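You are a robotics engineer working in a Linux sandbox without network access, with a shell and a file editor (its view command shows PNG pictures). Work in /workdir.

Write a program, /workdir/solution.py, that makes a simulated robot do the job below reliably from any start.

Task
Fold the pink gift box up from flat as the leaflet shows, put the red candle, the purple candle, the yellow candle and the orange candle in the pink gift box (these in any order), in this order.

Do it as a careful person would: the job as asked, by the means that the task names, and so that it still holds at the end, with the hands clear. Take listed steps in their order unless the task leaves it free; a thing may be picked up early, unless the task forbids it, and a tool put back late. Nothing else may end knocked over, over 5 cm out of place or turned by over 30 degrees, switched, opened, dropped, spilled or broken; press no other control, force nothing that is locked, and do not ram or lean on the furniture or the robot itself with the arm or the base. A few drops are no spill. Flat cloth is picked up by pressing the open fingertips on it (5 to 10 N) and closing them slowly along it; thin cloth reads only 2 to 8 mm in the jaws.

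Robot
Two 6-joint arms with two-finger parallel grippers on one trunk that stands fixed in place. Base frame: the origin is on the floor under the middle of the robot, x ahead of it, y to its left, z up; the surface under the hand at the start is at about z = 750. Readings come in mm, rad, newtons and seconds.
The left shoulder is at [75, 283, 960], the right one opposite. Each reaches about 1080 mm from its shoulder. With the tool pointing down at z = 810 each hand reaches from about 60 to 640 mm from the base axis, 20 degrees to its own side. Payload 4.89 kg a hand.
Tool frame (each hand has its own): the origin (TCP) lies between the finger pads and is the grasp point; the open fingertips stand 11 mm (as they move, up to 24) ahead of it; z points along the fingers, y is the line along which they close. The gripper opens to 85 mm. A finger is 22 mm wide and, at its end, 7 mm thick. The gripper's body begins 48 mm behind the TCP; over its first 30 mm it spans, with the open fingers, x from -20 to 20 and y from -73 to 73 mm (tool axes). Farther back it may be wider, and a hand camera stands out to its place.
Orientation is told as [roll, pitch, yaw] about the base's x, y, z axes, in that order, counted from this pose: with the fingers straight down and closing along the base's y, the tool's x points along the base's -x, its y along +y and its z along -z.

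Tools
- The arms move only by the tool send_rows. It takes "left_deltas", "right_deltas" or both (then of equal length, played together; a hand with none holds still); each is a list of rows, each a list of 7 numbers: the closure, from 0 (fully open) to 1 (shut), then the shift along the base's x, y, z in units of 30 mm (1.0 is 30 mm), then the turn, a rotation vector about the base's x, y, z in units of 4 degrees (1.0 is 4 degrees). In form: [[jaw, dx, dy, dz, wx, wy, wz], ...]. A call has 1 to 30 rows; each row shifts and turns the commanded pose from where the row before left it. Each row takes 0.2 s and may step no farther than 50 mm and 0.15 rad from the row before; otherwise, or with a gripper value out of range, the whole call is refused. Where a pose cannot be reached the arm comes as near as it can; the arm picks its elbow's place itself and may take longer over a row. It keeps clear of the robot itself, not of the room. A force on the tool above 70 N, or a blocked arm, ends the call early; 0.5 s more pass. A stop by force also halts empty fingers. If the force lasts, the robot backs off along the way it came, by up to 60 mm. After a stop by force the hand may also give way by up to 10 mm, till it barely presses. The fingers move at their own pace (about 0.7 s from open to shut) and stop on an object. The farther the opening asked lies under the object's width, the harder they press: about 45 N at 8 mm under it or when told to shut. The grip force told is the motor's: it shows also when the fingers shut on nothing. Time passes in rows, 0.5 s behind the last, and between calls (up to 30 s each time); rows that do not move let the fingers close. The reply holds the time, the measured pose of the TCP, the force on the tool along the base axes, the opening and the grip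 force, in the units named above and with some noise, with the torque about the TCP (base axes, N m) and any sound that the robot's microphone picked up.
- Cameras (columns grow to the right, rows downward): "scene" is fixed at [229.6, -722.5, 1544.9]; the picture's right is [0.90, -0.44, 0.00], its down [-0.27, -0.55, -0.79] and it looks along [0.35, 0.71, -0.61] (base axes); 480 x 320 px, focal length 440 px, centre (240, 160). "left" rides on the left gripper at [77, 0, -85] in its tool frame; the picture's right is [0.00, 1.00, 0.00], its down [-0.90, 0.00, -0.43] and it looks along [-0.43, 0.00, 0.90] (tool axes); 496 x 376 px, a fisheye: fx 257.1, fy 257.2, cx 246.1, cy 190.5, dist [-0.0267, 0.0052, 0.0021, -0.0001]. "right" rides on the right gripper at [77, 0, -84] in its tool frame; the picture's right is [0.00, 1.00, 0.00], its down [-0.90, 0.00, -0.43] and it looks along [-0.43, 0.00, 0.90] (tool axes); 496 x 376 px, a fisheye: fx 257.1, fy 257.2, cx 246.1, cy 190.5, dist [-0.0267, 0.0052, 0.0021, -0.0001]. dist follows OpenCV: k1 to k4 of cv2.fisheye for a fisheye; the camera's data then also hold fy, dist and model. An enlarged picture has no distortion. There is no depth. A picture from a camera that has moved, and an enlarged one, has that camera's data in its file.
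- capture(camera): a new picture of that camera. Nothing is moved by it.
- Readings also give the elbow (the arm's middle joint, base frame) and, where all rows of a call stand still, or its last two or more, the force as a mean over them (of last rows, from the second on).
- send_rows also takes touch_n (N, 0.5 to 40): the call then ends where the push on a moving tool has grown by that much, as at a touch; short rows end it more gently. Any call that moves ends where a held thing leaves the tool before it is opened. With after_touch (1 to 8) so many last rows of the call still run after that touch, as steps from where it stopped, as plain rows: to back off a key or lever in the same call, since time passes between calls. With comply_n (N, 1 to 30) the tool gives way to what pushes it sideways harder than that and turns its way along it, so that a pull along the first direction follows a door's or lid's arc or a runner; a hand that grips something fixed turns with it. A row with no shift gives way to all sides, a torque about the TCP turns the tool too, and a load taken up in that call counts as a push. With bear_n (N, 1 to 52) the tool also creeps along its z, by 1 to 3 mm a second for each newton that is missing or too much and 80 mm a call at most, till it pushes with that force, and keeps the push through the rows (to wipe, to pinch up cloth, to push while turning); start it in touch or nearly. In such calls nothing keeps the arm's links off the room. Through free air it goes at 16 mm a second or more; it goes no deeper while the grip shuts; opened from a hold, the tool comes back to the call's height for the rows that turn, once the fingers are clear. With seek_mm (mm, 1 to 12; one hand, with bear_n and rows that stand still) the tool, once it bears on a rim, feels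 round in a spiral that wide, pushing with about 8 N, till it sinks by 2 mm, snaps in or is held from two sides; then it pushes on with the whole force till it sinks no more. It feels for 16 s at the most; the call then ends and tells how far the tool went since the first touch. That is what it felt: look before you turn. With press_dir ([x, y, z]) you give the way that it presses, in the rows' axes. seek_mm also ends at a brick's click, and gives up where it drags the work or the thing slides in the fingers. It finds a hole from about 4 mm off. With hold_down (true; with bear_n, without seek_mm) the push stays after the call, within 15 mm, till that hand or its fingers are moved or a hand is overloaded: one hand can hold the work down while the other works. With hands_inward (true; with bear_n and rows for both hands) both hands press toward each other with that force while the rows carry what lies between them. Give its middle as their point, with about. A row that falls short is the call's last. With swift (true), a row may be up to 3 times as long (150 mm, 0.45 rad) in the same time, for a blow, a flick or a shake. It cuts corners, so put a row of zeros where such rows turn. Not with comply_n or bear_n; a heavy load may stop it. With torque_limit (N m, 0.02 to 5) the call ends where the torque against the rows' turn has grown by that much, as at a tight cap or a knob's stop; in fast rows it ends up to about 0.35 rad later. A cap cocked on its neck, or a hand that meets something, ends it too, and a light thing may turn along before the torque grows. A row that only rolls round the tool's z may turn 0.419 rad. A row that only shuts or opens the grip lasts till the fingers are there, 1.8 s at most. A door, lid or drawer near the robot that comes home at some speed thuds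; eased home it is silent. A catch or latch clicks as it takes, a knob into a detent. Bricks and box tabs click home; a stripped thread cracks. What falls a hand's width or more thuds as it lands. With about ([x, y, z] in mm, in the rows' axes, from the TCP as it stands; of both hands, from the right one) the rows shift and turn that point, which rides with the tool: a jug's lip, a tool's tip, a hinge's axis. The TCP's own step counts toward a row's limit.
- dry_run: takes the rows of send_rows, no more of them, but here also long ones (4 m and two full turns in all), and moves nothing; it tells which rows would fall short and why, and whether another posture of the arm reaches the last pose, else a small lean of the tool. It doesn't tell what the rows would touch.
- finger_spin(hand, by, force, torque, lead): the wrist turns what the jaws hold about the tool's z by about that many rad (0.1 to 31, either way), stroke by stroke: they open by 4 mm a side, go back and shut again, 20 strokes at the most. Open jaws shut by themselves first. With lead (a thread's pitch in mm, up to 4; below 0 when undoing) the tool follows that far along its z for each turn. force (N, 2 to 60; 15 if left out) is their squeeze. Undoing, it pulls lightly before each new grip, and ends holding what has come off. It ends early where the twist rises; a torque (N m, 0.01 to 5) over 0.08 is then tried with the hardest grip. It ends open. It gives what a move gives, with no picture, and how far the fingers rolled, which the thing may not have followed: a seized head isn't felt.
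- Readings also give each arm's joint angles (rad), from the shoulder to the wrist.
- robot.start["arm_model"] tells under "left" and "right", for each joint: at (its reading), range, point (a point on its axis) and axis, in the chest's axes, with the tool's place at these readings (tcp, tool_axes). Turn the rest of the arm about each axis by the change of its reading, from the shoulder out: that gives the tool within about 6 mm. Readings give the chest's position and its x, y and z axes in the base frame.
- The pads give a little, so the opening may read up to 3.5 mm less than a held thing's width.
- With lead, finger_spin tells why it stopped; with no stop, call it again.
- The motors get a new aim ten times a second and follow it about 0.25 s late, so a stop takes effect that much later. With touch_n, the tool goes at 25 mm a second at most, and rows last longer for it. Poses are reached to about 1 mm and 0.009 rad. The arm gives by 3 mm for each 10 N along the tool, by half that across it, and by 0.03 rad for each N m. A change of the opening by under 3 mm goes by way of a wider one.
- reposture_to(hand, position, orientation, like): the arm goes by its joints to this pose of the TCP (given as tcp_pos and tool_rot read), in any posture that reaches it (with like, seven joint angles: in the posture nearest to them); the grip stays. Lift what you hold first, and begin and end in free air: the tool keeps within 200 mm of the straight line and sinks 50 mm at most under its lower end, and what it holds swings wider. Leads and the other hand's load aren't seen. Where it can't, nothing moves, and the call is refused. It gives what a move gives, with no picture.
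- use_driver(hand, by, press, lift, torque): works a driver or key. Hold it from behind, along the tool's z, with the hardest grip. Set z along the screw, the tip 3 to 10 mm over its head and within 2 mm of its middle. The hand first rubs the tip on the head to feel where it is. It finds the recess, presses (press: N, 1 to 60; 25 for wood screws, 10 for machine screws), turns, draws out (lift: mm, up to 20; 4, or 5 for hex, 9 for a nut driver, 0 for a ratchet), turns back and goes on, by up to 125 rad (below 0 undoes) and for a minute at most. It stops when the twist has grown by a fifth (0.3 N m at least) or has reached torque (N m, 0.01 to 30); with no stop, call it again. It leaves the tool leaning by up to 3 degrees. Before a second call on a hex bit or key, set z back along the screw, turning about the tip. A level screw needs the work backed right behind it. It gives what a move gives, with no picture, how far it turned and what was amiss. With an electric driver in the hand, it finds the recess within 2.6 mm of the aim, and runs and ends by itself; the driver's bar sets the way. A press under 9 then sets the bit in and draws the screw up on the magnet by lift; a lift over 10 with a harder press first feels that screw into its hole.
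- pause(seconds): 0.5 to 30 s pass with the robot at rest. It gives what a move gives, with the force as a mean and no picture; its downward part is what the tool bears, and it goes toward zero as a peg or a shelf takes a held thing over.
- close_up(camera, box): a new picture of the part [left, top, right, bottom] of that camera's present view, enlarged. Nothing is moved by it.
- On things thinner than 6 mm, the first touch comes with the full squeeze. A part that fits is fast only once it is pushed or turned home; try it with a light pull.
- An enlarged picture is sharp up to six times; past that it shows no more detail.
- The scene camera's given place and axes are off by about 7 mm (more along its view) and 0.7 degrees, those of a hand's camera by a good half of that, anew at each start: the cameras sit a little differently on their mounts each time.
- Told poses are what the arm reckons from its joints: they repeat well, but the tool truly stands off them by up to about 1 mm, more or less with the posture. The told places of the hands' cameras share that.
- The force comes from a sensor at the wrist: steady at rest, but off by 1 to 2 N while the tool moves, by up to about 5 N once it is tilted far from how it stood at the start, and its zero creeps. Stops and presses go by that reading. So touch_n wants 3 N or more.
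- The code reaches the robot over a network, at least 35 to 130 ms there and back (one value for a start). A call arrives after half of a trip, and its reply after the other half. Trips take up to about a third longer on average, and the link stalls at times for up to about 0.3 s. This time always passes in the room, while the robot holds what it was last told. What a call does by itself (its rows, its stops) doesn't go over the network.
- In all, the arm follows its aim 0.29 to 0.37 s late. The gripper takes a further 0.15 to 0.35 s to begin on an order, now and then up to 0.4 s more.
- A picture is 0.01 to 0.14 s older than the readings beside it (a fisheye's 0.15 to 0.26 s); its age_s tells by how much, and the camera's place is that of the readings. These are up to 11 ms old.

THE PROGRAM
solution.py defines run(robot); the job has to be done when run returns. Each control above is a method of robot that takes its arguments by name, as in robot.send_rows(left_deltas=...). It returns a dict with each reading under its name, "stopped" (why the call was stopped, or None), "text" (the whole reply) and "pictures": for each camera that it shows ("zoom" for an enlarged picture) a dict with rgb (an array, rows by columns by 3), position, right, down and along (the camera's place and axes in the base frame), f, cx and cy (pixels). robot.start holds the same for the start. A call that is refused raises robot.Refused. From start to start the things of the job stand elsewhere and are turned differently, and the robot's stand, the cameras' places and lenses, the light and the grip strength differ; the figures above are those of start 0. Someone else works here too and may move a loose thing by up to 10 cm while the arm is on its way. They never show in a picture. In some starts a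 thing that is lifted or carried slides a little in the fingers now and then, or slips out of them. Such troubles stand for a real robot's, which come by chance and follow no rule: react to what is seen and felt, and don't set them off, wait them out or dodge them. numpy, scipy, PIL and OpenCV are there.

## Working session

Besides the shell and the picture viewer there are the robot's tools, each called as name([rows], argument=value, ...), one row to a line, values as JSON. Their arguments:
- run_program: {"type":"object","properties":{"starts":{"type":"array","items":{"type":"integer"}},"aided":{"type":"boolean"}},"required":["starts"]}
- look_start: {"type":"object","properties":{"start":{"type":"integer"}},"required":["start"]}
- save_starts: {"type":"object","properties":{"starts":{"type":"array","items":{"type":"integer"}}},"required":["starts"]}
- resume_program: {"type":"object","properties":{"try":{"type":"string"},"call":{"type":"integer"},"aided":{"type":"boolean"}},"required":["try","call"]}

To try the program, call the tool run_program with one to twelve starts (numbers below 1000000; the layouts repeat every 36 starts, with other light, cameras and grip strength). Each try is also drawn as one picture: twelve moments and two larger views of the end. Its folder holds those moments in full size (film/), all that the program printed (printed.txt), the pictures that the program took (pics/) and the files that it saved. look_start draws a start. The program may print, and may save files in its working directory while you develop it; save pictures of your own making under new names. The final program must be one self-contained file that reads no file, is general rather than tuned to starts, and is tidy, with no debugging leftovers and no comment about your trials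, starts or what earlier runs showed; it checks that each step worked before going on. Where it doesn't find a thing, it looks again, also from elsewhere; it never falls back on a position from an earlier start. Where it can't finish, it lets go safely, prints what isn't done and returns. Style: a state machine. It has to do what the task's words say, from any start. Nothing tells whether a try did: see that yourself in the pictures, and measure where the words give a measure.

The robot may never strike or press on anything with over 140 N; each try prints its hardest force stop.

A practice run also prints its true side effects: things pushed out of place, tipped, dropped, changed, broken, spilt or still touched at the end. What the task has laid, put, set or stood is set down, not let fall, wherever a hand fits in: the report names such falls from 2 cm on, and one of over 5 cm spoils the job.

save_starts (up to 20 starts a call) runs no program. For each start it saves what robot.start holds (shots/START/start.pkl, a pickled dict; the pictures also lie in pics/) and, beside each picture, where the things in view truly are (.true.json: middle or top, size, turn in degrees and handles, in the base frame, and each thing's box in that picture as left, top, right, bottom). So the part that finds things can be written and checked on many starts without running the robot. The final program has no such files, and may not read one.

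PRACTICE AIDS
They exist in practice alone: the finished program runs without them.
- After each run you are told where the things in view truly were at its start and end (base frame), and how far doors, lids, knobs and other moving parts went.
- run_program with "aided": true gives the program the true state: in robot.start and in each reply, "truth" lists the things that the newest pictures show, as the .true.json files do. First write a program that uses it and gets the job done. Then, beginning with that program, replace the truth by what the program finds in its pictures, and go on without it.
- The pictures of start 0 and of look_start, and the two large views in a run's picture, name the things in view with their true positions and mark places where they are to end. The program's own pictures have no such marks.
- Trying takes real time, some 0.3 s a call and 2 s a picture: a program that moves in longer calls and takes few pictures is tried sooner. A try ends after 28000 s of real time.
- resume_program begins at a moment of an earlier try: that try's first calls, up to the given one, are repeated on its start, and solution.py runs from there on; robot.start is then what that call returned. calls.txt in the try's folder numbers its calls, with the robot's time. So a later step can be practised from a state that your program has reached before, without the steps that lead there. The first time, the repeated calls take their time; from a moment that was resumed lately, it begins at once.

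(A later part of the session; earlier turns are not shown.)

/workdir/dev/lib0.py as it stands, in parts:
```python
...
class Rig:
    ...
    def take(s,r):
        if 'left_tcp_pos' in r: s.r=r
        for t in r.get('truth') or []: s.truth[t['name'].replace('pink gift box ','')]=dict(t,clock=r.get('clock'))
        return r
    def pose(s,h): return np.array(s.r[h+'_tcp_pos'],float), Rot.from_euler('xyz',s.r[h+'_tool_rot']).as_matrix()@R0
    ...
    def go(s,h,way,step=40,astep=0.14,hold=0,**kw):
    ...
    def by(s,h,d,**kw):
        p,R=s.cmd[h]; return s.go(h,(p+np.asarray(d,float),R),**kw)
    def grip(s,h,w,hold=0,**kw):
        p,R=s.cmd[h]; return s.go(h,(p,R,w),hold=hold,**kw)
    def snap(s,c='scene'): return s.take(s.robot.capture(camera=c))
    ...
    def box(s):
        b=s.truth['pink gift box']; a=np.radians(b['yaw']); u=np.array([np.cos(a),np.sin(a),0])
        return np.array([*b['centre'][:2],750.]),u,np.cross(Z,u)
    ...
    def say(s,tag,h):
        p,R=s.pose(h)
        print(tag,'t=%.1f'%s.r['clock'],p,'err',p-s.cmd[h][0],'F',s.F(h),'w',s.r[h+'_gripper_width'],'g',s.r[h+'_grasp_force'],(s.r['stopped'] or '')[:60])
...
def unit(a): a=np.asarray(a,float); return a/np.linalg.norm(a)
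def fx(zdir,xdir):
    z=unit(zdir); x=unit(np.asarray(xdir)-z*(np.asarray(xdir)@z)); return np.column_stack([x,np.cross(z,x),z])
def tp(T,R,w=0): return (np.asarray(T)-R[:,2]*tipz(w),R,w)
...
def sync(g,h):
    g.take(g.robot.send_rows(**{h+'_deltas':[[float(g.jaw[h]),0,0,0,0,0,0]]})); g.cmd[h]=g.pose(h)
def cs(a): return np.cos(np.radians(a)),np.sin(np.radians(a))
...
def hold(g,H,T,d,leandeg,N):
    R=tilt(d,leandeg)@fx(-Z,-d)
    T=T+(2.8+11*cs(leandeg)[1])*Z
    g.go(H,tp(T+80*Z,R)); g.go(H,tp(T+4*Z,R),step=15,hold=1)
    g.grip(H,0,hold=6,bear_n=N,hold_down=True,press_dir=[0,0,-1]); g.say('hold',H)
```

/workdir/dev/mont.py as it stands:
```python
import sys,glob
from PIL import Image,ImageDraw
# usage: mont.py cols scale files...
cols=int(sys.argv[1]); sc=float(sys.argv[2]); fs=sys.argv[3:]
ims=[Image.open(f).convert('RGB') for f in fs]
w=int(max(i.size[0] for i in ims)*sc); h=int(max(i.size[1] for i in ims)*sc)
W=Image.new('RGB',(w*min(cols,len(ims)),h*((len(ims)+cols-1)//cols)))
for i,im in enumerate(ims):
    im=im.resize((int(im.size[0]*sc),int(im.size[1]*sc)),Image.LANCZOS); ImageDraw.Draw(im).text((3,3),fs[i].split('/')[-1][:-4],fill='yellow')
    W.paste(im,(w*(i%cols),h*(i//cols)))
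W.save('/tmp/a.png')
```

resume_program(try="012_start3", call=18, aided=true)

```text
start 3: the program ran to its end; ended at 270 s after 36 calls; force stops 0; side effects: gift box is still touched; picture: runs/014_start3/film.png
truly, at the start (base frame, mm): pink gift box middle [496.0, 197.0, 751.0], turned -110.0 degrees; red candle middle [525.0, 496.0, 769.0], turned -157.0 degrees; pink gift box inside top [500.0, 195.0, 753.0], turned -110.0 degrees; purple candle middle [725.0, 350.0, 769.0], turned 96.0 degrees; yellow candle middle [408.0, -153.0, 769.0], turned 86.0 degrees; orange candle middle [556.0, -116.0, 769.0], turned -178.0 degrees; pink gift box left front ear middle [451.0, 345.0, 751.0], turned to 0.0 degrees (shut 90.0, open 0.0); pink gift box left outer wall middle [538.0, 314.0, 751.0], turned to 0.0 degrees (shut 90.0, open 0.0); pink gift box left wall top middle [548.0, 342.0, 751.0], turned to 0.0 degrees (shut 90.0, open 0.0); pink gift box left inner wall middle [558.0, 370.0, 751.0], turned to 0.0 degrees (shut 90.0, open 0.0); pink gift box front wall middle [408.0, 228.0, 751.0], turned to 0.0 degrees (shut 90.0, open 0.0); pink gift box right back ear middle [541.0, 49.0, 751.0], turned to 0.0 degrees (shut 90.0, open 0.0); pink gift box right inner wall middle [434.0, 23.0, 751.0], turned to 0.0 degrees (shut 90.0, open 0.0); pink gift box right wall top middle [444.0, 51.0, 751.0], turned to 0.0 degrees (shut 90.0, open 0.0); pink gift box right outer wall middle [454.0, 79.0, 751.0], turned to 0.0 degrees (shut 90.0, open 0.0); pink gift box left back ear middle [624.0, 283.0, 751.0], turned to 0.0 degrees (shut 90.0, open 0.0)
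truly, at the end (base frame, mm): pink gift box middle [495.0, 199.0, 751.0], turned -107.0 degrees; red candle middle [525.0, 496.0, 769.0], turned -157.0 degrees; pink gift box inside top [499.0, 198.0, 753.0], turned -107.0 degrees; purple candle middle [725.0, 350.0, 769.0], turned 96.0 degrees; yellow candle middle [408.0, -153.0, 769.0], turned 86.0 degrees; orange candle middle [556.0, -116.0, 769.0], turned -178.0 degrees; pink gift box right outer wall middle [458.0, 80.0, 752.0], turned to 0.2 degrees (shut 90.0, open 0.0); pink gift box back wall middle [561.0, 179.0, 778.0], turned to 83.1 degrees (shut 90.0, open 0.0); pink gift box right back ear middle [525.0, 60.0, 777.0], turned to -0.6 degrees (shut 90.0, open 0.0); pink gift box right wall top middle [449.0, 51.0, 752.0], turned to -0.0 degrees (shut 90.0, open 0.0); pink gift box front wall middle [406.0, 226.0, 752.0], turned to 0.1 degrees (shut 90.0, open 0.0); pink gift box right front ear middle [371.0, 107.0, 752.0], turned to 0.1 degrees (shut 90.0, open 0.0); pink gift box right inner wall middle [441.0, 23.0, 752.0], turned to -0.0 degrees (shut 90.0, open 0.0); pink gift box left back ear middle [598.0, 298.0, 777.0], turned to -0.6 degrees (shut 90.0, open 0.0); pink gift box left outer wall middle [531.0, 319.0, 752.0], turned to 0.1 degrees (shut 90.0, open 0.0); pink gift box left wall top middle [540.0, 347.0, 752.0], turned to -0.1 degrees (shut 90.0, open 0.0)
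truly, parts that move: pink gift box left front ear turns from 90 (shut) to 0 (open) degrees: 0 at the start, 0 to 0 on the way, 0 at the end; pink gift box left outer wall turns from 90 (shut) to 0 (open) degrees: 0 at the start, 0 to 0.6 on the way, 0.1 at the end; pink gift box left wall top turns from 90 (shut) to 0 (open) degrees: 0 at the start, -0.1 to 0 on the way, -0.1 at the end; pink gift box left inner wall turns from 90 (shut) to 0 (open) degrees: 0 at the start, 0 to 0 on the way, 0 at the end; pink gift box front wall turns from 90 (shut) to 0 (open) degrees: 0 at the start, 0 to 0.1 on the way, 0.1 at the end; pink gift box right back ear turns from 90 (shut) to 0 (open) degrees: 0 at the start, -10.2 to 0 on the way, -0.6 at the end; pink gift box right inner wall turns from 90 (shut) to 0 (open) degrees: 0 at the start, 0 to 0 on the way, -0 at the end; pink gift box right wall top turns from 90 (shut) to 0 (open) degrees: 0 at the start, 0 to 0 on the way, -0 at the end
] -108.0 t0 | bw=74.3 fw=0.1 lbe=-1.3 low=0.2 lwt=-0 rbe=-1.3 rfe=0 riw=-0 row=0.1 rwt=-0 
over140 F [ 2.2 -1.2  4.9] box [494.0, 199.0, 751.0] -108.0 t0 | bw=135.5 fw=0.1 lbe=-2.2 low=0.2 lwt=-0 rbe=-2.2 rfe=0 riw=-0 row=0.1 rwt=-0 
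wait3 F [ 2.1 -0.8  5.5] box [494.0, 199.0, 751.0] -108.0 t0 | bw=135.7 fw=0.1 lbe=-2.6 low=0.2 lwt=-0 rbe=-2.6 rfe=0 riw=-0 row=0.1 rwt=-0 
done F [-0.4 -0.1  0.2] box [494.0, 199.0, 751.0] -108.0 t0 | bw=79.5 fw=0.1 lbe=-1.2 low=0.2 lwt=-0 rbe=-1.2 rfe=0 riw=-0 row=0.1 rwt=-0 
over140 F [ 4.4 -0.9  3.3] box [494.0, 199.0, 751.0] -108.0 t0 | bw=135.8 fw=0.1 lbe=-2.6 low=0.2 lwt=-0 rbe=-2.6 rfe=0 riw=-0 row=0.1 rwt=-0 
wait10 F [ 4.5 -1.   3.6] box [494.0, 199.0, 751.0] -108.0 t0 | bw=136 fw=0.1 lbe=-3.1 low=0.2 lwt=-0 rbe=-3.1 rfe=0 riw=-0 row=0.1 rwt=-0 
done F [-0.2 -1.  -0.8] box [494.0, 199.0, 751.0] -108.0 t0 | bw=80.9 fw=0.1 lbe=-1.2 low=0.2 lwt=-0 rbe=-1.2 rfe=0 riw=-0 row=0.1 rwt=-0 
over140 F [ 4.4 -0.5  3.4] box [494.0, 199.0, 751.0] -108.0 t0 | bw=135.8 fw=0.1 lbe=-2.6 low=0.2 lwt=-0 rbe=-2.6 rfe=0 riw=-0 row=0.1 rwt=-0 
wait30 F [4.1 0.2 3.5] box [494.0, 199.0, 751.0] -107.0 t0 | bw=135.9 fw=0.1 lbe=-3 low=0.2 lwt=-0 rbe=-3 rfe=0.1 riw=-0 row=0.1 rwt=-0 
done F [ 0.7 -0.2 -0.9] box [494.0, 199.0, 751.0] -107.0 t0 | bw=80.9 fw=0.1 lbe=-1.2 low=0.2 lwt=-0 rbe=-1.2 rfe=0.1 riw=-0 row=0.1 rwt=-0 
over140 F [3.5 0.  3.3] box [494.0, 199.0, 751.0] -107.0 t0 | bw=135.3 fw=0.1 lbe=-1.9 low=0.2 lwt=-0 rbe=-1.9 rfe=0.1 riw=-0 row=0.1 rwt=-0 
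wait30 F [ 4.3 -0.4  3.1] box [494.0, 199.0, 751.0] -107.0 t0 | bw=135.6 fw=0.1 lbe=-2.5 low=0.2 lwt=-0 rbe=-2.5 rfe=0.1 riw=-0 row=0.1 rwt=-0 
done F [ 0.1  0.1 -0.7] box [494.0, 199.0, 751.0] -107.0 t0 | bw=80.9 fw=0.1 lbe=-1.2 low=0.2 lwt=-0 rbe=-1.2 rfe=0.1 riw=-0 row=0.1 rwt=-0 
over146 F [ 5.4 -0.9  5.9] box [494.0, 199.0, 751.0] -107.0 t0 | bw=139.1 fw=0.1 lbe=-8.8 low=0.2 lwt=-0 rbe=-8.8 rfe=0.1 riw=-0 row=0.1 rwt=-0 
wait30 F [ 4.2 -0.5  5.1] box [494.0, 199.0, 751.0] -107.0 t0 | bw=139.5 fw=0.1 lbe=-10.2 low=0.1 lwt=-0 rbe=-10.2 rfe=0.1 riw=-0 row=0.2 rwt=-0 
done F [ 0.3  0.3 -0.5] box [494.0, 199.0, 751.0] -107.0 t0 | bw=83.2 fw=0.1 lbe=-0.7 low=0.1 lwt=-0 rbe=-0.7 rfe=0.1 riw=-0 row=0.2 rwt=-0 
wait F [-0.5 -0.6 -0.3] box [495.0, 199.0, 751.0] -107.0 t0 | bw=83.1 fw=0.1 lbe=-0.7 low=0.1 lwt=-0 rbe=-0.7 rfe=0.1 riw=-0 row=0.2 rwt=-0 
wait F [ 0.  -0.2 -0.6] box [495.0, 199.0, 751.0] -107.0 t0 | bw=83.1 fw=0.1 lbe=-0.6 low=0.1 lwt=-0.1 rbe=-0.6 rfe=0.1 riw=-0 row=0.2 rwt=-0
```

```bash
cd /workdir; cat > dev/rec.py <<'E'
def axes(g,ref):
    c,u,v=g.box(); u=u*np.sign(u@ref); return c,u,np.cross(Z,u)
def wall(g,h,ref,s,du,du2,final=154,N=15):
    c,u,v=axes(g,ref); n=-s*v; o=c-66.5*n+du*u+1.4*Z
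    R=fx(-Z,-n)
    at=lambda a,r: o-r*cs(a)[0]*n+r*cs(a)[1]*Z
    E=at(0,53.4)-11*n
    g.go(h,tp(E-4*n+70*Z,R)); g.go(h,tp(E-4*n+3*Z,R),step=15,hold=1)
    g.by(h,[0,0,-7],step=1,touch_n=3); z0=g.pose(h)[0][2]-24.2; print('table',z0)
    g.by(h,[0,0,.5]); 
    g.grip(h,0,hold=7,bear_n=N,press_dir=list(n)); g.say('edge',h); print((g.pose(h)[0]-o)@n+11)
    p=g.cmd[h][0]
    g.go(h,[(p+at(a,53.4)-at(0,53.4),R) for a in range(3,25,3)],bear_n=N,press_dir=list(unit(o-at(12,53)))); st(g,h,'lift1')
    p=g.cmd[h][0]
    g.go(h,[(p+at(a,53.4)-at(24,53.4),R) for a in range(28,53,4)],bear_n=N-2,press_dir=list(unit(o-at(38,53)))); st(g,h,'lift2')
    g.take(g.robot.pause(seconds=3))
    g.by(h,-36*n,step=10); sync(g,h); st(g,h,'free')
    c,u,v=axes(g,ref); n=-s*v; o=c-66.5*n+du2*u+1.4*Z
    g.go(h,tp(o-(56+11)*n+6*Z,R),step=15)
    way=[tp(o-(a+11)*n+b*Z,R) for a,b in [(47,6),(35,20),(20,32),(2,39)]]
    g.go(h,way,step=5); st(g,h,'90')
    g.go(h,[tp(at(a,40)-11*n+1.4*(-cs(a)[1]*n-cs(a)[0]*Z),R) for a in list(range(95,final,6))+[final]],step=6,hold=2); st(g,h,'over')
    g.take(g.robot.pause(seconds=6)); st(g,h,'wait')
    g.go(h,[tp(at(a,42)-14*n+3*Z,R) for a in range(final,70,-15)],step=12); g.by(h,50*Z); st(g,h,'done')
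def ear(g,h,ref,s,final=153):
    c,u,v=axes(g,ref); n=-s*v; o=c-66.5*n+95*u+25*Z
    R=fx(-Z,u)
    def at(a,r=36):
        e=cs(a)[0]*u+cs(a)[1]*n; m=cs(a)[1]*u-cs(a)[0]*n
        return o+r*e+m*(1.4+11*abs(m@R[:,0])+13*abs(m@R[:,1]))
    g.go(h,tp(at(-50)+60*Z,R)); g.go(h,tp(at(-50),R),step=15)
    g.go(h,[tp(at(a),R) for a in range(-35,91,12)]); st(g,h,'ear90')
    g.go(h,[tp(at(a),R) for a in list(range(100,final,10))+[final]],hold=1); st(g,h,'earover')
    g.take(g.robot.pause(seconds=6)); st(g,h,'wait')
    g.go(h,[tp(at(a),R) for a in range(final-15,80,-15)]); g.by(h,60*Z,step=20); st(g,h,'eardone')
E
cat > dev/e9.py <<'E'
def run(robot):
    g=Rig(robot); h='left'; H='right'; ref=np.array([0,1.,0]); c,u,v=axes(g,ref)
    hold(g,H,c-45*u,-u,35,48); g.snap('right')
    s=np.sign(v[0])
    wall(g,h,ref,s,-15,45)
    g.snap('right')
    g.by(h,60*Z)
    g.go(h,tp(c+70*u+170*Z,fx(-Z,u)))
    g.go(h,tp(c+70*u-s*100*v+170*Z,fx(-Z,-s*v)))
    wall(g,h,ref,-s,-15,45)
    g.snap('right')
    g.go(h,tp(c+100*u+150*Z,fx(-Z,u))); g.snap('left')
    ear(g,h,ref,s); ear(g,h,ref,-s)
    g.snap('right'); g.snap('left')
E
cat dev/lib0.py dev/rec.py dev/e9.py > solution.py; python3 - <<'E'
import pickle
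st=pickle.load(open('/workdir/shots/3/start.pkl','rb'))
for h in ('left','right'):
    print(h,st[h+'_joint angles'],st[h+'_tool_rot'])
    print(st['arm_model'][h])
E
```

```text
left [-0.136, -0.274, 0.0, 2.0, 1.726, 1.573, -0.136] [0.002, 0.002, 0.002]
{'at': [-0.13683, -0.27384, 0.0, 2.00085, 1.72613, 1.57202, -0.13544], 'range': [[-2.96706, 2.96706], [-1.65806, 1.95477], [0.0, 0.0], [0.03491, 2.86234], [-1.15192, 4.76475], [-2.96706, 2.96706], [-3.05433, 3.05433]], 'point': [[60.0, 420.0, 0.0], [78.8, 283.3, 0.0], [78.8, 283.3, 0.0], [-52.9, 397.4, 409.2], [330.7, 450.2, 348.2], [348.0, 324.4, 348.2], [447.0, 338.1, 248.1]], 'axis': [[0.0, 0.0, -1.0], [-0.1364, 0.9907, 0.0], [0.0, 0.0, 0.0], [-0.1364, 0.9907, 0.0], [0.1364, -0.9907, 0.0], [0.9907, 0.1364, -0.0008], [0.001, -0.0011, 1.0]], 'slides': [False, False, False, False, False, False, False], 'tcp': [446.8, 338.3, 106.1], 'tool_axes': [[-1.0, -0.0014, 0.001], [-0.0014, 1.0, 0.0011], [-0.001, 0.0011, -1.0]]}
right [0.436, 0.295, 0.0, 1.393, 1.688, 1.571, 0.436] [0.0, 0.0, -0.002]
{'at': [0.43563, 0.29461, 0.0, 1.3926, 1.68826, 1.5708, 0.43651], 'range': [[-2.96706, 2.96706], [-1.65806, 1.95477], [0.0, 0.0], [0.03491, 2.86234], [-1.15192, 4.76475], [-2.96706, 2.96706], [-3.05433, 3.05433]], 'point': [[60.0, -420.0, 0.0], [1.8, -294.9, 0.0], [1.8, -294.9, 0.0], [168.9, -361.6, 406.7], [521.9, -197.3, 361.1], [468.3, -82.1, 361.1], [559.0, -39.9, 261.2]], 'axis': [[0.0, 0.0, 1.0], [-0.4221, 0.9066, 0.0], [0.0, 0.0, 0.0], [-0.4221, 0.9066, 0.0], [0.4221, -0.9066, 0.0], [-0.9066, -0.4221, -0.001], [0.0008, 0.0005, -1.0]], 'slides': [False, False, False, False, False, False, False], 'tcp': [559.1, -39.8, 119.2], 'tool_axes': [[-1.0, 0.0007, -0.0008], [0.0007, 1.0, 0.0005], [0.0008, 0.0005, -1.0]]}
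```

run_program(starts=[3], aided=true)

```text
start 3: the program ran to its end; ended at 120 s after 59 calls; force stops 0; side effects: gift box is still touched; picture: runs/015_start3/film.png
truly, at the start (base frame, mm): pink gift box middle [496.0, 197.0, 751.0], turned -110.0 degrees; red candle middle [525.0, 496.0, 769.0], turned -157.0 degrees; pink gift box inside top [500.0, 195.0, 753.0], turned -110.0 degrees; purple candle middle [725.0, 350.0, 769.0], turned 96.0 degrees; yellow candle middle [408.0, -153.0, 769.0], turned 86.0 degrees; orange candle middle [556.0, -116.0, 769.0], turned -178.0 degrees; pink gift box left front ear middle [451.0, 345.0, 751.0], turned to 0.0 degrees (shut 90.0, open 0.0); pink gift box left outer wall middle [538.0, 314.0, 751.0], turned to 0.0 degrees (shut 90.0, open 0.0); pink gift box left wall top middle [548.0, 342.0, 751.0], turned to 0.0 degrees (shut 90.0, open 0.0); pink gift box left inner wall middle [558.0, 370.0, 751.0], turned to 0.0 degrees (shut 90.0, open 0.0); pink gift box front wall middle [408.0, 228.0, 751.0], turned to 0.0 degrees (shut 90.0, open 0.0); pink gift box right back ear middle [541.0, 49.0, 751.0], turned to 0.0 degrees (shut 90.0, open 0.0); pink gift box right inner wall middle [434.0, 23.0, 751.0], turned to 0.0 degrees (shut 90.0, open 0.0); pink gift box right wall top middle [444.0, 51.0, 751.0], turned to 0.0 degrees (shut 90.0, open 0.0); pink gift box right outer wall middle [454.0, 79.0, 751.0], turned to 0.0 degrees (shut 90.0, open 0.0); pink gift box left back ear middle [624.0, 283.0, 751.0], turned to 0.0 degrees (shut 90.0, open 0.0)
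truly, at the end (base frame, mm): pink gift box middle [497.0, 198.0, 751.0], turned -109.0 degrees; red candle middle [525.0, 496.0, 769.0], turned -157.0 degrees; pink gift box inside top [501.0, 197.0, 753.0], turned -109.0 degrees; purple candle middle [725.0, 350.0, 769.0], turned 96.0 degrees; yellow candle middle [408.0, -153.0, 769.0], turned 86.0 degrees; orange candle middle [556.0, -116.0, 769.0], turned -178.0 degrees; pink gift box right outer wall middle [456.0, 80.0, 752.0], turned to 0.2 degrees (shut 90.0, open 0.0); pink gift box back wall middle [562.0, 176.0, 778.0], turned to 85.7 degrees (shut 90.0, open 0.0); pink gift box right wall top middle [447.0, 52.0, 752.0], turned to -0.0 degrees (shut 90.0, open 0.0); pink gift box right back ear middle [527.0, 57.0, 776.0], turned to -12.1 degrees (shut 90.0, open 0.0); pink gift box front wall middle [409.0, 229.0, 752.0], turned to 0.1 degrees (shut 90.0, open 0.0); pink gift box right front ear middle [370.0, 111.0, 752.0], turned to 0.1 degrees (shut 90.0, open 0.0); pink gift box right inner wall middle [437.0, 24.0, 752.0], turned to -0.0 degrees (shut 90.0, open 0.0); pink gift box left back ear middle [608.0, 291.0, 776.0], turned to -12.1 degrees (shut 90.0, open 0.0); pink gift box left outer wall middle [538.0, 316.0, 751.0], turned to 0.0 degrees (shut 90.0, open 0.0); pink gift box left front ear middle [451.0, 346.0, 752.0], turned to -0.0 degrees (shut 90.0, open 0.0)
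truly, parts that move: pink gift box left front ear turns from 90 (shut) to 0 (open) degrees: 0 at the start, 0 to 0 on the way, -0 at the end; pink gift box left outer wall turns from 90 (shut) to 0 (open) degrees: 0 at the start, 0 to 0 on the way, 0 at the end; pink gift box left wall top turns from 90 (shut) to 0 (open) degrees: 0 at the start, 0 to 0 on the way, -0 at the end; pink gift box left inner wall turns from 90 (shut) to 0 (open) degrees: 0 at the start, 0 to 0 on the way, 0 at the end; pink gift box front wall turns from 90 (shut) to 0 (open) degrees: 0 at the start, 0 to 0.1 on the way, 0.1 at the end; pink gift box right back ear turns from 90 (shut) to 0 (open) degrees: 0 at the start, -27.9 to 0 on the way, -12.1 at the end; pink gift box right inner wall turns from 90 (shut) to 0 (open) degrees: 0 at the start, 0 to 0 on the way, -0 at the end; pink gift box right wall top turns from 90 (shut) to 0 (open) degrees: 0 at the start, 0 to 0 on the way, -0 at the end
 mm and 0.14 rad)
lift2 F [-0.4  0.2 -0.5] box [497.0, 198.0, 751.0] -109.0 t0 | bw=85.8 fw=0 lbe=-12.1 lfe=0? liw=0? low=0 lwt=-0 rbe=-12.1 rfe=0.1 riw=-0 row=0.1 rwt=-0 
   >> left hand out of reach, approached as far as the arm can: row 1 (row 1: joint 6 at its end (1 is at the shoulder); short by 0.0 mm and 0.14 rad)
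free F [ 0.1 -1.1  0.4] box [497.0, 198.0, 751.0] -109.0 t0 | bw=85.7 fw=0 lbe=-12.1 lfe=0? liw=0? low=0 lwt=-0 rbe=-12.1 rfe=0.1 riw=-0 row=0.1 rwt=-0 
90 F [-0.2 -0.5  0.2] box [497.0, 198.0, 751.0] -109.0 t0 | bw=85.7 fw=0 lbe=-12.1 lfe=0 liw=0? low=0 lwt=-0? rbe=-12.1 rfe=0.1 riw=-0 row=0.2 rwt=-0 
over F [-0.1  0.2  0. ] box [497.0, 198.0, 751.0] -109.0 t0 | bw=85.7 fw=0 lbe=-12.1 lfe=0 liw=0? low=0 lwt=-0? rbe=-12.1 rfe=0.1 riw=-0 row=0.2 rwt=-0 
   >> left hand out of reach, approached as far as the arm can: row 4 (row 4: joint 6 at its end (1 is at the shoulder); short by 5.0 mm and 0.017 rad)
wait F [ 0.  -0.2  0.7] box [497.0, 198.0, 751.0] -109.0 t0 | bw=85.7 fw=0 lbe=-12.1 lfe=0 liw=0? low=0 lwt=-0? rbe=-12.1 rfe=0.1 riw=-0 row=0.2 rwt=-0 
done F [ 0.4  0.  -0.8] box [497.0, 198.0, 751.0] -109.0 t0 | bw=85.7 fw=0 lbe=-12.1 lfe=0 liw=0? low=0 lwt=-0? rbe=-12.1 rfe=0.1 riw=-0 row=0.2 rwt=-0 
ear90 F [ 0.4 -0.2 -0.3] box [497.0, 198.0, 751.0] -109.0 t0 | bw=85.7 fw=0.1 lbe=-12.1 lfe=0? liw=0? low=0 lwt=-0? rbe=-12.1 rfe=0.1 riw=-0 row=0.2 rwt=-0 
earover F [-0.4  0.4 -0.7] box [497.0, 198.0, 751.0] -109.0 t0 | bw=85.7 fw=0.1 lbe=-12.1 lfe=0? liw=0? low=0 lwt=-0? rbe=-12.1 rfe=0.1 riw=-0 row=0.2 rwt=-0 
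wait F [ 0.2  0.1 -0.9] box [497.0, 198.0, 751.0] -109.0 t0 | bw=85.7 fw=0.1 lbe=-12.1 lfe=0? liw=0? low=0 lwt=-0? rbe=-12.1 rfe=0.1 riw=-0 row=0.2 rwt=-0 
eardone F [ 0.2  0.2 -0.6] box [497.0, 198.0, 751.0] -109.0 t0 | bw=85.7 fw=0.1 lbe=-12.1 lfe=0? liw=0? low=0 lwt=-0? rbe=-12.1 rfe=0.1 riw=-0 row=0.2 rwt=-0 
ear90 F [-0.4  0.8 -0.3] box [497.0, 198.0, 751.0] -109.0 t0 | bw=85.7 fw=0.1 lbe=-12.1 lfe=-0? liw=0? low=0 lwt=-0 rbe=-12.1 rfe=0.1 riw=-0 row=0.2 rwt=-0 
earover F [ 0.   0.5 -0.6] box [497.0, 198.0, 751.0] -109.0 t0 | bw=85.7 fw=0.1 lbe=-12.1 lfe=-0 liw=0? low=0 lwt=-0? rbe=-12.1 rfe=0.1 riw=-0 row=0.2 rwt=-0 
wait F [ 0.4  0.  -0.7] box [497.0, 198.0, 751.0] -109.0 t0 | bw=85.7 fw=0.1 lbe=-12.1 lfe=-0 liw=0? low=0 lwt=-0? rbe=-12.1 rfe=0.1 riw=-0 row=0.2 rwt=-0 
eardone F [-0.3  0.3 -0.1] box [497.0, 198.0, 751.0] -109.0 t0 | bw=85.7 fw=0.1 lbe=-12.1 lfe=-0 liw=0? low=0 lwt=-0? rbe=-12.1 rfe=0.1 riw=-0 row=0.2 rwt=-0
```

```bash
cd /workdir; head -20 runs/015_start3/printed.txt | cut -c1-220; cat > dev/rec.py <<'E'
def axes(g,ref):
    c,u,v=g.box(); u=u*np.sign(u@ref); return c,u,np.cross(Z,u)
TIPS=np.array([[sx*11,sy*y,-z] for sx in (1,-1) for sy in (1,-1) for y,z in ((7,0),(13,6))],float)
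def touch(P,m,R,hingeaxis):
    """tip position so that the closed fingers touch the plane (P, normal m) at P"""
    V=TIPS@R.T; d=V@m; w=np.exp(-(d-d.min())/1.5); V0=(V*w[:,None]).sum(0)/w.sum()
    V0=V0-hingeaxis*(V0@hingeaxis); V0=V0+m*(d.min()-V0@m)
    return P-V0
def wall(g,h,ref,s,du,du2,final=154,N=15):
    c,u,v=axes(g,ref); n=-s*v; o=c-66.5*n+du*u+1.4*Z
    R=fx(-Z,u)
    at=lambda a,r: o-r*cs(a)[0]*n+r*cs(a)[1]*Z
    E=at(0,53.4)-7*n
    g.go(h,tp(E-5*n+70*Z,R)); g.go(h,tp(E-5*n+3*Z,R),step=15,hold=1)
    g.by(h,[0,0,-7],step=1,touch_n=3); z0=g.pose(h)[0][2]-24.2; print('table',z0)
    g.by(h,[0,0,.5]); 
    g.grip(h,0,hold=7,bear_n=N,press_dir=list(n)); g.say('edge',h); print((g.pose(h)[0]-o)@n+7)
    p=g.cmd[h][0]
    g.go(h,[(p+at(a,53.4)-at(0,53.4),R) for a in range(3,25,3)],bear_n=N,press_dir=list(unit(o-at(12,53)))); st(g,h,'lift1')
    p=g.cmd[h][0]
    g.go(h,[(p+at(a,53.4)-at(24,53.4),R) for a in range(28,53,4)],bear_n=N-2,press_dir=list(unit(o-at(38,53)))); st(g,h,'lift2')
    g.take(g.robot.pause(seconds=3))
    g.by(h,-36*n,step=10); sync(g,h); st(g,h,'free')
    c,u,v=axes(g,ref); n=-s*v; o=c-66.5*n+du2*u+1.4*Z
    g.go(h,tp(o-(56+13)*n+6*Z,R),step=15)
    way=[tp(o-(a+13)*n+b*Z,R) for a,b in [(47,6),(35,18),(20,28),(2,34)]]
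    g.go(h,way,step=5); st(g,h,'90')
    m=lambda a:-cs(a)[1]*n-cs(a)[0]*Z
    pt=lambda a,r=40:touch(at(a,r)+1.4*m(a),m(a),R,u)
    g.go(h,[tp(pt(a),R) for a in list(range(95,final,6))+[final]],step=6,hold=2); st(g,h,'over')
    g.take(g.robot.pause(seconds=6)); st(g,h,'wait')
    g.go(h,[tp(pt(a)+2*m(a),R) for a in range(final,70,-15)],step=12); g.by(h,50*Z); st(g,h,'done')
def ear(g,h,ref,s,final=153):
    c,u,v=axes(g,ref); n=-s*v; o=c-66.5*n+95*u+25*Z
    R=fx(-Z,u)
    def at(a,r=36):
        e=cs(a)[0]*u+cs(a)[1]*n; m=cs(a)[1]*u-cs(a)[0]*n
        return o+r*e+m*(1.4+11*abs(m@R[:,0])+13*abs(m@R[:,1]))
    g.go(h,tp(at(-50)+60*Z,R)); g.go(h,tp(at(-50),R),step=15)
    g.go(h,[tp(at(a),R) for a in range(-35,91,12)]); st(g,h,'ear90')
    g.go(h,[tp(at(a),R) for a in list(range(100,final,10))+[final]],hold=1); st(g,h,'earover')
    g.take(g.robot.pause(seconds=6)); st(g,h,'wait')
    g.go(h,[tp(at(a),R) for a in range(final-15,80,-15)]); g.by(h,60*Z,step=20); st(g,h,'eardone')
E
cat > dev/e9.py <<'E'
def run(robot):
    g=Rig(robot); h='left'; H='right'; ref=np.array([0,1.,0]); c,u,v=axes(g,ref)
    hold(g,H,c-45*u,-u,35,48); g.snap('right')
    s=np.sign(v[0])
    wall(g,h,ref,s,-5,45)
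    g.snap('right')
    g.by(h,40*Z)
    g.go(h,tp(c+70*u-s*120*v+130*Z,fx(-Z,u)))
    wall(g,h,ref,-s,-5,45)
    g.snap('right')
    g.go(h,tp(c+100*u+150*Z,fx(-Z,u))); g.snap('left')
    ear(g,h,ref,s); ear(g,h,ref,-s)
    g.snap('right'); g.snap('left')
E
cat dev/lib0.py dev/rec.py dev/e9.py > solution.py
```

```text
hold t=7.8 [475.4 141.5 778. ] err [0. 0. 0.] F [-8.4 -6.3 48.3] w 0.0 g 21.2 
table 750.0999999999999
edge t=20.3 [613.  138.1 776.6] err [0. 0. 0.] F [14.3 -6.7  0.3] w 0.0 g 20.2 
-52.58902307383311
lift1 F [13.1 -3.9  0.7] box [496.0, 198.0, 751.0] -109.0 t0 | bw=26.5 fw=0 lbe=-0 lfe=0 liw=0? low=0 lwt=0? rbe=0 rfe=0 riw=-0 row=0.1 rwt=-0 
lift2 F [ 8.6 -4.5  5.8] box [496.0, 198.0, 751.0] -109.0 t0 | bw=57.4 fw=0 lbe=-0 lfe=0 liw=0? low=0 lwt=0? rbe=0 rfe=0 riw=-0 row=0.1 rwt=-0 
free F [-1.2  0.   0.3] box [496.0, 198.0, 751.0] -109.0 t0 | bw=29.5 fw=0 lbe=-0 lfe=0 liw=0? low=0 lwt=0? rbe=0 rfe=0 riw=-0 row=0.1 rwt=-0 
90 F [ 2.9 -1.3 -2.2] box [496.0, 198.0, 751.0] -109.0 t0 | bw=88.9 fw=0 lbe=-0 lfe=0? liw=0? low=0 lwt=-0 rbe=0 rfe=0 riw=-0 row=0.1 rwt=-0 
over F [ 5.9 -3.3 11.7] box [496.0, 198.0, 751.0] -109.0 t0 | bw=144 fw=0 lbe=-19.8 lfe=0? liw=0? low=0 lwt=-0 rbe=-19.8 rfe=0 riw=-0 row=0.1 rwt=-0 
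wait F [ 5.1 -0.6  9.3] box [496.0, 198.0, 751.0] -109.0 t0 | bw=146.5 fw=0 lbe=-27.9 lfe=0? liw=0? low=0 lwt=-0 rbe=-27.9 rfe=0 riw=-0 row=0.1 rwt=-0 
done F [-0.4 -0.1 -0.7] box [496.0, 198.0, 751.0] -109.0 t0 | bw=85.8 fw=0 lbe=-12.1 lfe=0? liw=0? low=0 lwt=-0 rbe=-12.1 rfe=0 riw=-0 row=0.1 rwt=-0 
table 824.6999999999999
edge t=59.1 [610.5 206.3 850.6] err [0. 0. 0.] F [-0.3 -0.2 -0.1] w 0.0 g 23.4 
183.05966122412735
lift1 F [-0.2 -0.3 -0.1] box [497.0, 198.0, 751.0] -109.0 t0 | bw=85.8 fw=0 lbe=-12.1 lfe=0? liw=0? low=0 lwt=-0 rbe=-12.1 rfe=0.1 riw=-0 row=0.1 rwt=-0 
   >> left hand out of reach, approached as far as the arm can: row 1 (row 1: joint 6 at its end (1 is at the shoulder); short by 0.0 mm and 0.14 rad)
lift2 F [-0.4  0.2 -0.5] box [497.0, 198.0, 751.0] -109.0 t0 | bw=85.8 fw=0 lbe=-12.1 lfe=0? liw=0? low=0 lwt=-0 rbe=-12.1 rfe=0.1 riw=-0 row=0.1 rwt=-0 
   >> left hand out of reach, approached as far as the arm can: row 1 (row 1: joint 6 at its end (1 is at the shoulder); short by 0.0 mm and 0.14 rad)
free F [ 0.1 -1.1  0.4] box [497.0, 198.0, 751.0] -109.0 t0 | bw=85.7 fw=0 lbe=-12.1 lfe=0? liw=0? low=0 lwt=-0 rbe=-12.1 rfe=0.1 riw=-0 row=0.1 rwt=-0 
90 F [-0.2 -0.5  0.2] box [497.0, 198.0, 751.0] -109.0 t0 | bw=85.7 fw=0 lbe=-12.1 lfe=0 liw=0? low=0 lwt=-0? rbe=-12.1 rfe=0.1 riw=-0 row=0.2 rwt=-0 
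```

run_program(starts=[3], aided=true)

```text
start 3: the program ran to its end; ended at 123 s after 58 calls; force stops 1, the hardest at 70 N; side effects: gift box is still touched; picture: runs/016_start3/film.png
truly, at the start (base frame, mm): pink gift box middle [496.0, 197.0, 751.0], turned -110.0 degrees; red candle middle [525.0, 496.0, 769.0], turned -157.0 degrees; pink gift box inside top [500.0, 195.0, 753.0], turned -110.0 degrees; purple candle middle [725.0, 350.0, 769.0], turned 96.0 degrees; yellow candle middle [408.0, -153.0, 769.0], turned 86.0 degrees; orange candle middle [556.0, -116.0, 769.0], turned -178.0 degrees; pink gift box left front ear middle [451.0, 345.0, 751.0], turned to 0.0 degrees (shut 90.0, open 0.0); pink gift box left outer wall middle [538.0, 314.0, 751.0], turned to 0.0 degrees (shut 90.0, open 0.0); pink gift box left wall top middle [548.0, 342.0, 751.0], turned to 0.0 degrees (shut 90.0, open 0.0); pink gift box left inner wall middle [558.0, 370.0, 751.0], turned to 0.0 degrees (shut 90.0, open 0.0); pink gift box front wall middle [408.0, 228.0, 751.0], turned to 0.0 degrees (shut 90.0, open 0.0); pink gift box right back ear middle [541.0, 49.0, 751.0], turned to 0.0 degrees (shut 90.0, open 0.0); pink gift box right inner wall middle [434.0, 23.0, 751.0], turned to 0.0 degrees (shut 90.0, open 0.0); pink gift box right wall top middle [444.0, 51.0, 751.0], turned to 0.0 degrees (shut 90.0, open 0.0); pink gift box right outer wall middle [454.0, 79.0, 751.0], turned to 0.0 degrees (shut 90.0, open 0.0); pink gift box left back ear middle [624.0, 283.0, 751.0], turned to 0.0 degrees (shut 90.0, open 0.0)
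truly, at the end (base frame, mm): pink gift box middle [471.0, 198.0, 751.0], turned -94.0 degrees; red candle middle [525.0, 496.0, 769.0], turned -157.0 degrees; pink gift box inside top [475.0, 198.0, 753.0], turned -94.0 degrees; purple candle middle [725.0, 350.0, 769.0], turned 96.0 degrees; yellow candle middle [408.0, -153.0, 769.0], turned 86.0 degrees; orange candle middle [556.0, -116.0, 769.0], turned -178.0 degrees; pink gift box right outer wall middle [462.0, 74.0, 752.0], turned to 0.4 degrees (shut 90.0, open 0.0); pink gift box back wall middle [541.0, 193.0, 778.0], turned to 83.3 degrees (shut 90.0, open 0.0); pink gift box right back ear middle [534.0, 69.0, 776.0], turned to -4.6 degrees (shut 90.0, open 0.0); pink gift box right wall top middle [460.0, 44.0, 752.0], turned to -0.0 degrees (shut 90.0, open 0.0); pink gift box left outer wall middle [481.0, 323.0, 752.0], turned to 0.1 degrees (shut 90.0, open 0.0); pink gift box front wall middle [378.0, 205.0, 752.0], turned to 0.1 degrees (shut 90.0, open 0.0); pink gift box right front ear middle [370.0, 81.0, 752.0], turned to 1.1 degrees (shut 90.0, open 0.0); pink gift box left wall top middle [483.0, 353.0, 752.0], turned to -0.4 degrees (shut 90.0, open 0.0); pink gift box left front ear middle [389.0, 329.0, 752.0], turned to 0.1 degrees (shut 90.0, open 0.0); pink gift box right inner wall middle [457.0, 15.0, 752.0], turned to -0.0 degrees (shut 90.0, open 0.0)
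truly, parts that move: pink gift box left front ear turns from 90 (shut) to 0 (open) degrees: 0 at the start, 0 to 0.1 on the way, 0.1 at the end; pink gift box left outer wall turns from 90 (shut) to 0 (open) degrees: 0 at the start, -12.6 to 0.1 on the way, 0.1 at the end; pink gift box left wall top turns from 90 (shut) to 0 (open) degrees: 0 at the start, -0.4 to 9.3 on the way, -0.4 at the end; pink gift box left inner wall turns from 90 (shut) to 0 (open) degrees: 0 at the start, 0 to 0.7 on the way, 0.6 at the end; pink gift box front wall turns from 90 (shut) to 0 (open) degrees: 0 at the start, 0 to 0.1 on the way, 0.1 at the end; pink gift box right back ear turns from 90 (shut) to 0 (open) degrees: 0 at the start, -16.2 to 0 on the way, -4.6 at the end; pink gift box right inner wall turns from 90 (shut) to 0 (open) degrees: 0 at the start, 0 to 0 on the way, -0 at the end; pink gift box right wall top turns from 90 (shut) to 0 (open) degrees: 0 at the start, 0 to 0 on the way, -0 at the end
5 776.7] err [0. 0. 0.] F [-3.8  0.3  8.4] w 0.0 g 20.7 
-38.49319559988698
lift1 F [-0.6  0.1 -0.5] box [496.0, 198.0, 751.0] -109.0 t0 | bw=83.3 fw=0 lbe=-4.1? lfe=0.1 liw=0? low=0 lwt=-0 rbe=-4.1 rfe=0.2 riw=-0 row=0.1 rwt=-0 
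lift2 F [-0.7 -0.7 -0.6] box [496.0, 198.0, 751.0] -109.0 t0 | bw=83.3 fw=0 lbe=-4.1? lfe=0.1 liw=0? low=0 lwt=-0 rbe=-4.1 rfe=0.2 riw=-0 row=0.1 rwt=-0 
free F [-0.3 -0.2 -0.4] box [496.0, 198.0, 751.0] -109.0 t0 | bw=83.3 fw=0 lbe=-4.1? lfe=0.1 liw=0? low=0 lwt=-0 rbe=-4.1 rfe=0.2 riw=-0 row=0.1 rwt=-0 
90 F [-0.7 -0.1 -0.1] box [496.0, 198.0, 751.0] -109.0 t0 | bw=83.3 fw=0 lbe=-4.1? lfe=0.1 liw=0? low=0 lwt=-0 rbe=-4.1 rfe=0.2 riw=-0 row=0.1 rwt=-0 
over F [-0.6 -0.5  0.5] box [496.0, 198.0, 751.0] -109.0 t0 | bw=83.3 fw=0 lbe=-4.1? lfe=0.1 liw=0? low=0 lwt=-0 rbe=-4.1 rfe=0.2 riw=-0 row=0.1 rwt=-0 
wait F [-0.1 -0.5 -0.1] box [496.0, 198.0, 751.0] -109.0 t0 | bw=83.3 fw=0 lbe=-4.1? lfe=0.1 liw=0? low=0 lwt=-0 rbe=-4.1 rfe=0.2 riw=-0 row=0.2 rwt=-0 
done F [ 0.   0.1 -0.8] box [497.0, 198.0, 751.0] -109.0 t0 | bw=83.3 fw=0 lbe=-4.1? lfe=0.1 liw=0? low=0 lwt=-0 rbe=-4.1 rfe=0.2 riw=-0 row=0.2 rwt=-0 
ear90 F [23.  19.5  6.9] box [490.0, 196.0, 756.0] -105.0 t3 | bw=120.8 fw=0.1 lbe=23.5 lfe=0.1? liw=0.7 low=-12.6 lwt=9.3 rbe=-4.5 rfe=2.7 riw=-0? row=3.3 rwt=-0 
earover F [1.6 0.5 1.7] box [478.0, 196.0, 751.0] -99.0 t0 | bw=111.5 fw=0.1 lbe=1.6 lfe=0.1? liw=0.6 low=0.1 lwt=-0.4 rbe=-4.7 rfe=1.1 riw=-0? row=0.6 rwt=-0 stopped in row 6 (right hand): the force on the tool passed its limit 
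wait F [0.9 0.  0.7] box [478.0, 196.0, 751.0] -99.0 t0 | bw=110.7 fw=0.1 lbe=1.6 lfe=0.1? liw=0.6 low=0.1 lwt=-0.4 rbe=-4.7 rfe=1.1 riw=-0? row=0.6 rwt=-0 
eardone F [-0.1 -0.2 -0.7] box [471.0, 198.0, 751.0] -94.0 t0 | bw=83.3 fw=0.1 lbe=1.7 lfe=0.1? liw=0.6? low=0.1 lwt=-0.4 rbe=-4.7 rfe=1.1 riw=-0 row=0.4 rwt=-0 
ear90 F [-0.1 -0.1 -0.8] box [471.0, 198.0, 751.0] -94.0 t0 | bw=83.3 fw=0.1 lbe=1.7 lfe=0.1 liw=0.6 low=0.1 lwt=-0.4 rbe=-4.7 rfe=1.1? riw=-0? row=0.4 rwt=-0 
earover F [0.3 0.1 0.1] box [471.0, 198.0, 751.0] -94.0 t0 | bw=83.3 fw=0.1 lbe=1.7 lfe=0.1 liw=0.6? low=0.1 lwt=-0.4 rbe=-4.6 rfe=1.1 riw=-0? row=0.4 rwt=-0 
wait F [ 0.2  0.1 -0.1] box [471.0, 198.0, 751.0] -94.0 t0 | bw=83.3 fw=0.1 lbe=1.7 lfe=0.1 liw=0.6? low=0.1 lwt=-0.4 rbe=-4.6 rfe=1.1 riw=-0? row=0.4 rwt=-0 
eardone F [ 0.3  0.2 -0.9] box [471.0, 198.0, 751.0] -94.0 t0 | bw=83.3 fw=0.1 lbe=1.7? lfe=0.1 liw=0.6? low=0.1 lwt=-0.4 rbe=-4.6 rfe=1.1 riw=-0 row=0.4 rwt=-0
```

```bash
cd /workdir; head -24 runs/016_start3/printed.txt | cut -c1-220; ls runs/016_start3/pics; python3 dev/mont.py 2 1.3 $(ls runs/016_start3/pics/*.png | tail -6 | head -4)
```

```text
hold t=7.8 [474.8 141.2 777.8] err [0. 0. 0.] F [-8.5 -6.  48.2] w 0.0 g 21.6 
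table 750.0
edge t=19.3 [610.1 150.9 776.4] err [0. 0. 0.] F [14.4 -6.2  0.3] w 0.0 g 25.2 
-49.48605663898543
lift1 F [11.1 -5.2 -0.3] box [496.0, 197.0, 751.0] -109.0 t0 | bw=26.9 fw=0 lbe=-0 lfe=0? liw=0? low=0 lwt=-0 rbe=0 rfe=0 riw=-0 row=0.1 rwt=-0 
lift2 F [ 8.4 -3.   5.1] box [496.0, 197.0, 751.0] -109.0 t0 | bw=57.5 fw=0 lbe=-0 lfe=0? liw=0? low=0 lwt=-0 rbe=0 rfe=0 riw=-0 row=0.1 rwt=-0 
free F [-0.7 -0.2 -0.1] box [496.0, 197.0, 751.0] -109.0 t0 | bw=29.3 fw=0 lbe=-0 lfe=0 liw=0? low=0 lwt=-0? rbe=0 rfe=0 riw=-0 row=0.1 rwt=-0 
90 F [ 3.4 -0.9 -1.3] box [496.0, 197.0, 751.0] -109.0 t0 | bw=87 fw=0 lbe=-0 lfe=0? liw=0? low=0 lwt=-0 rbe=0 rfe=0 riw=-0 row=0.1 rwt=-0 
over F [10.  -5.1  4.3] box [496.0, 197.0, 751.0] -109.0 t0 | bw=141.2 fw=0 lbe=-13.3 lfe=0? liw=0? low=0 lwt=-0 rbe=-13.3 rfe=0 riw=-0 row=0.1 rwt=-0 
wait F [ 8.8 -4.   5. ] box [496.0, 198.0, 751.0] -109.0 t0 | bw=142 fw=0 lbe=-16.2 lfe=0? liw=0? low=0 lwt=-0 rbe=-16.2 rfe=0 riw=-0 row=0.1 rwt=-0 
done F [ 0.2  0.  -0.3] box [496.0, 198.0, 751.0] -109.0 t0 | bw=83.3 fw=0 lbe=-4.1 lfe=0? liw=0? low=0 lwt=-0 rbe=-4.1 rfe=0 riw=-0 row=0.1 rwt=-0 
table 749.6999999999999
edge t=58.1 [388.4 229.5 776.7] err [0. 0. 0.] F [-3.8  0.3  8.4] w 0.0 g 20.7 
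-38.49319559988698
lift1 F [-0.6  0.1 -0.5] box [496.0, 198.0, 751.0] -109.0 t0 | bw=83.3 fw=0 lbe=-4.1? lfe=0.1 liw=0? low=0 lwt=-0 rbe=-4.1 rfe=0.2 riw=-0 row=0.1 rwt=-0 
lift2 F [-0.7 -0.7 -0.6] box [496.0, 198.0, 751.0] -109.0 t0 | bw=83.3 fw=0 lbe=-4.1? lfe=0.1 liw=0? low=0 lwt=-0 rbe=-4.1 rfe=0.2 riw=-0 row=0.1 rwt=-0 
free F [-0.3 -0.2 -0.4] box [496.0, 198.0, 751.0] -109.0 t0 | bw=83.3 fw=0 lbe=-4.1? lfe=0.1 liw=0? low=0 lwt=-0 rbe=-4.1 rfe=0.2 riw=-0 row=0.1 rwt=-0 
90 F [-0.7 -0.1 -0.1] box [496.0, 198.0, 751.0] -109.0 t0 | bw=83.3 fw=0 lbe=-4.1? lfe=0.1 liw=0? low=0 lwt=-0 rbe=-4.1 rfe=0.2 riw=-0 row=0.1 rwt=-0 
over F [-0.6 -0.5  0.5] box [496.0, 198.0, 751.0] -109.0 t0 | bw=83.3 fw=0 lbe=-4.1? lfe=0.1 liw=0? low=0 lwt=-0 rbe=-4.1 rfe=0.2 riw=-0 row=0.1 rwt=-0 
wait F [-0.1 -0.5 -0.1] box [496.0, 198.0, 751.0] -109.0 t0 | bw=83.3 fw=0 lbe=-4.1? lfe=0.1 liw=0? low=0 lwt=-0 rbe=-4.1 rfe=0.2 riw=-0 row=0.2 rwt=-0 
done F [ 0.   0.1 -0.8] box [497.0, 198.0, 751.0] -109.0 t0 | bw=83.3 fw=0 lbe=-4.1? lfe=0.1 liw=0? low=0 lwt=-0 rbe=-4.1 rfe=0.2 riw=-0 row=0.2 rwt=-0 
ear90 F [23.  19.5  6.9] box [490.0, 196.0, 756.0] -105.0 t3 | bw=120.8 fw=0.1 lbe=23.5 lfe=0.1? liw=0.7 low=-12.6 lwt=9.3 rbe=-4.5 rfe=2.7 riw=-0? row=3.3 rwt=-0 
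earover F [1.6 0.5 1.7] box [478.0, 196.0, 751.0] -99.0 t0 | bw=111.5 fw=0.1 lbe=1.6 lfe=0.1? liw=0.6 low=0.1 lwt=-0.4 rbe=-4.7 rfe=1.1 riw=-0? row=0.6 rwt=-0 stopped in row 6 (right hand): the force on the tool passed i
wait F [0.9 0.  0.7] box [478.0, 196.0, 751.0] -99.0 t0 | bw=110.7 fw=0.1 lbe=1.6 lfe=0.1? liw=0.6 low=0.1 lwt=-0.4 rbe=-4.7 rfe=1.1 riw=-0? row=0.6 rwt=-0 
000_left.json
000_left.png
000_right.json
000_right.png
000_scene.json
000_scene.png
005_right.json
005_right.png
027_right.json
027_right.png
052_right.json
052_right.png
054_left.json
054_left.png
074_right.json
074_right.png
075_left.json
075_left.png
```

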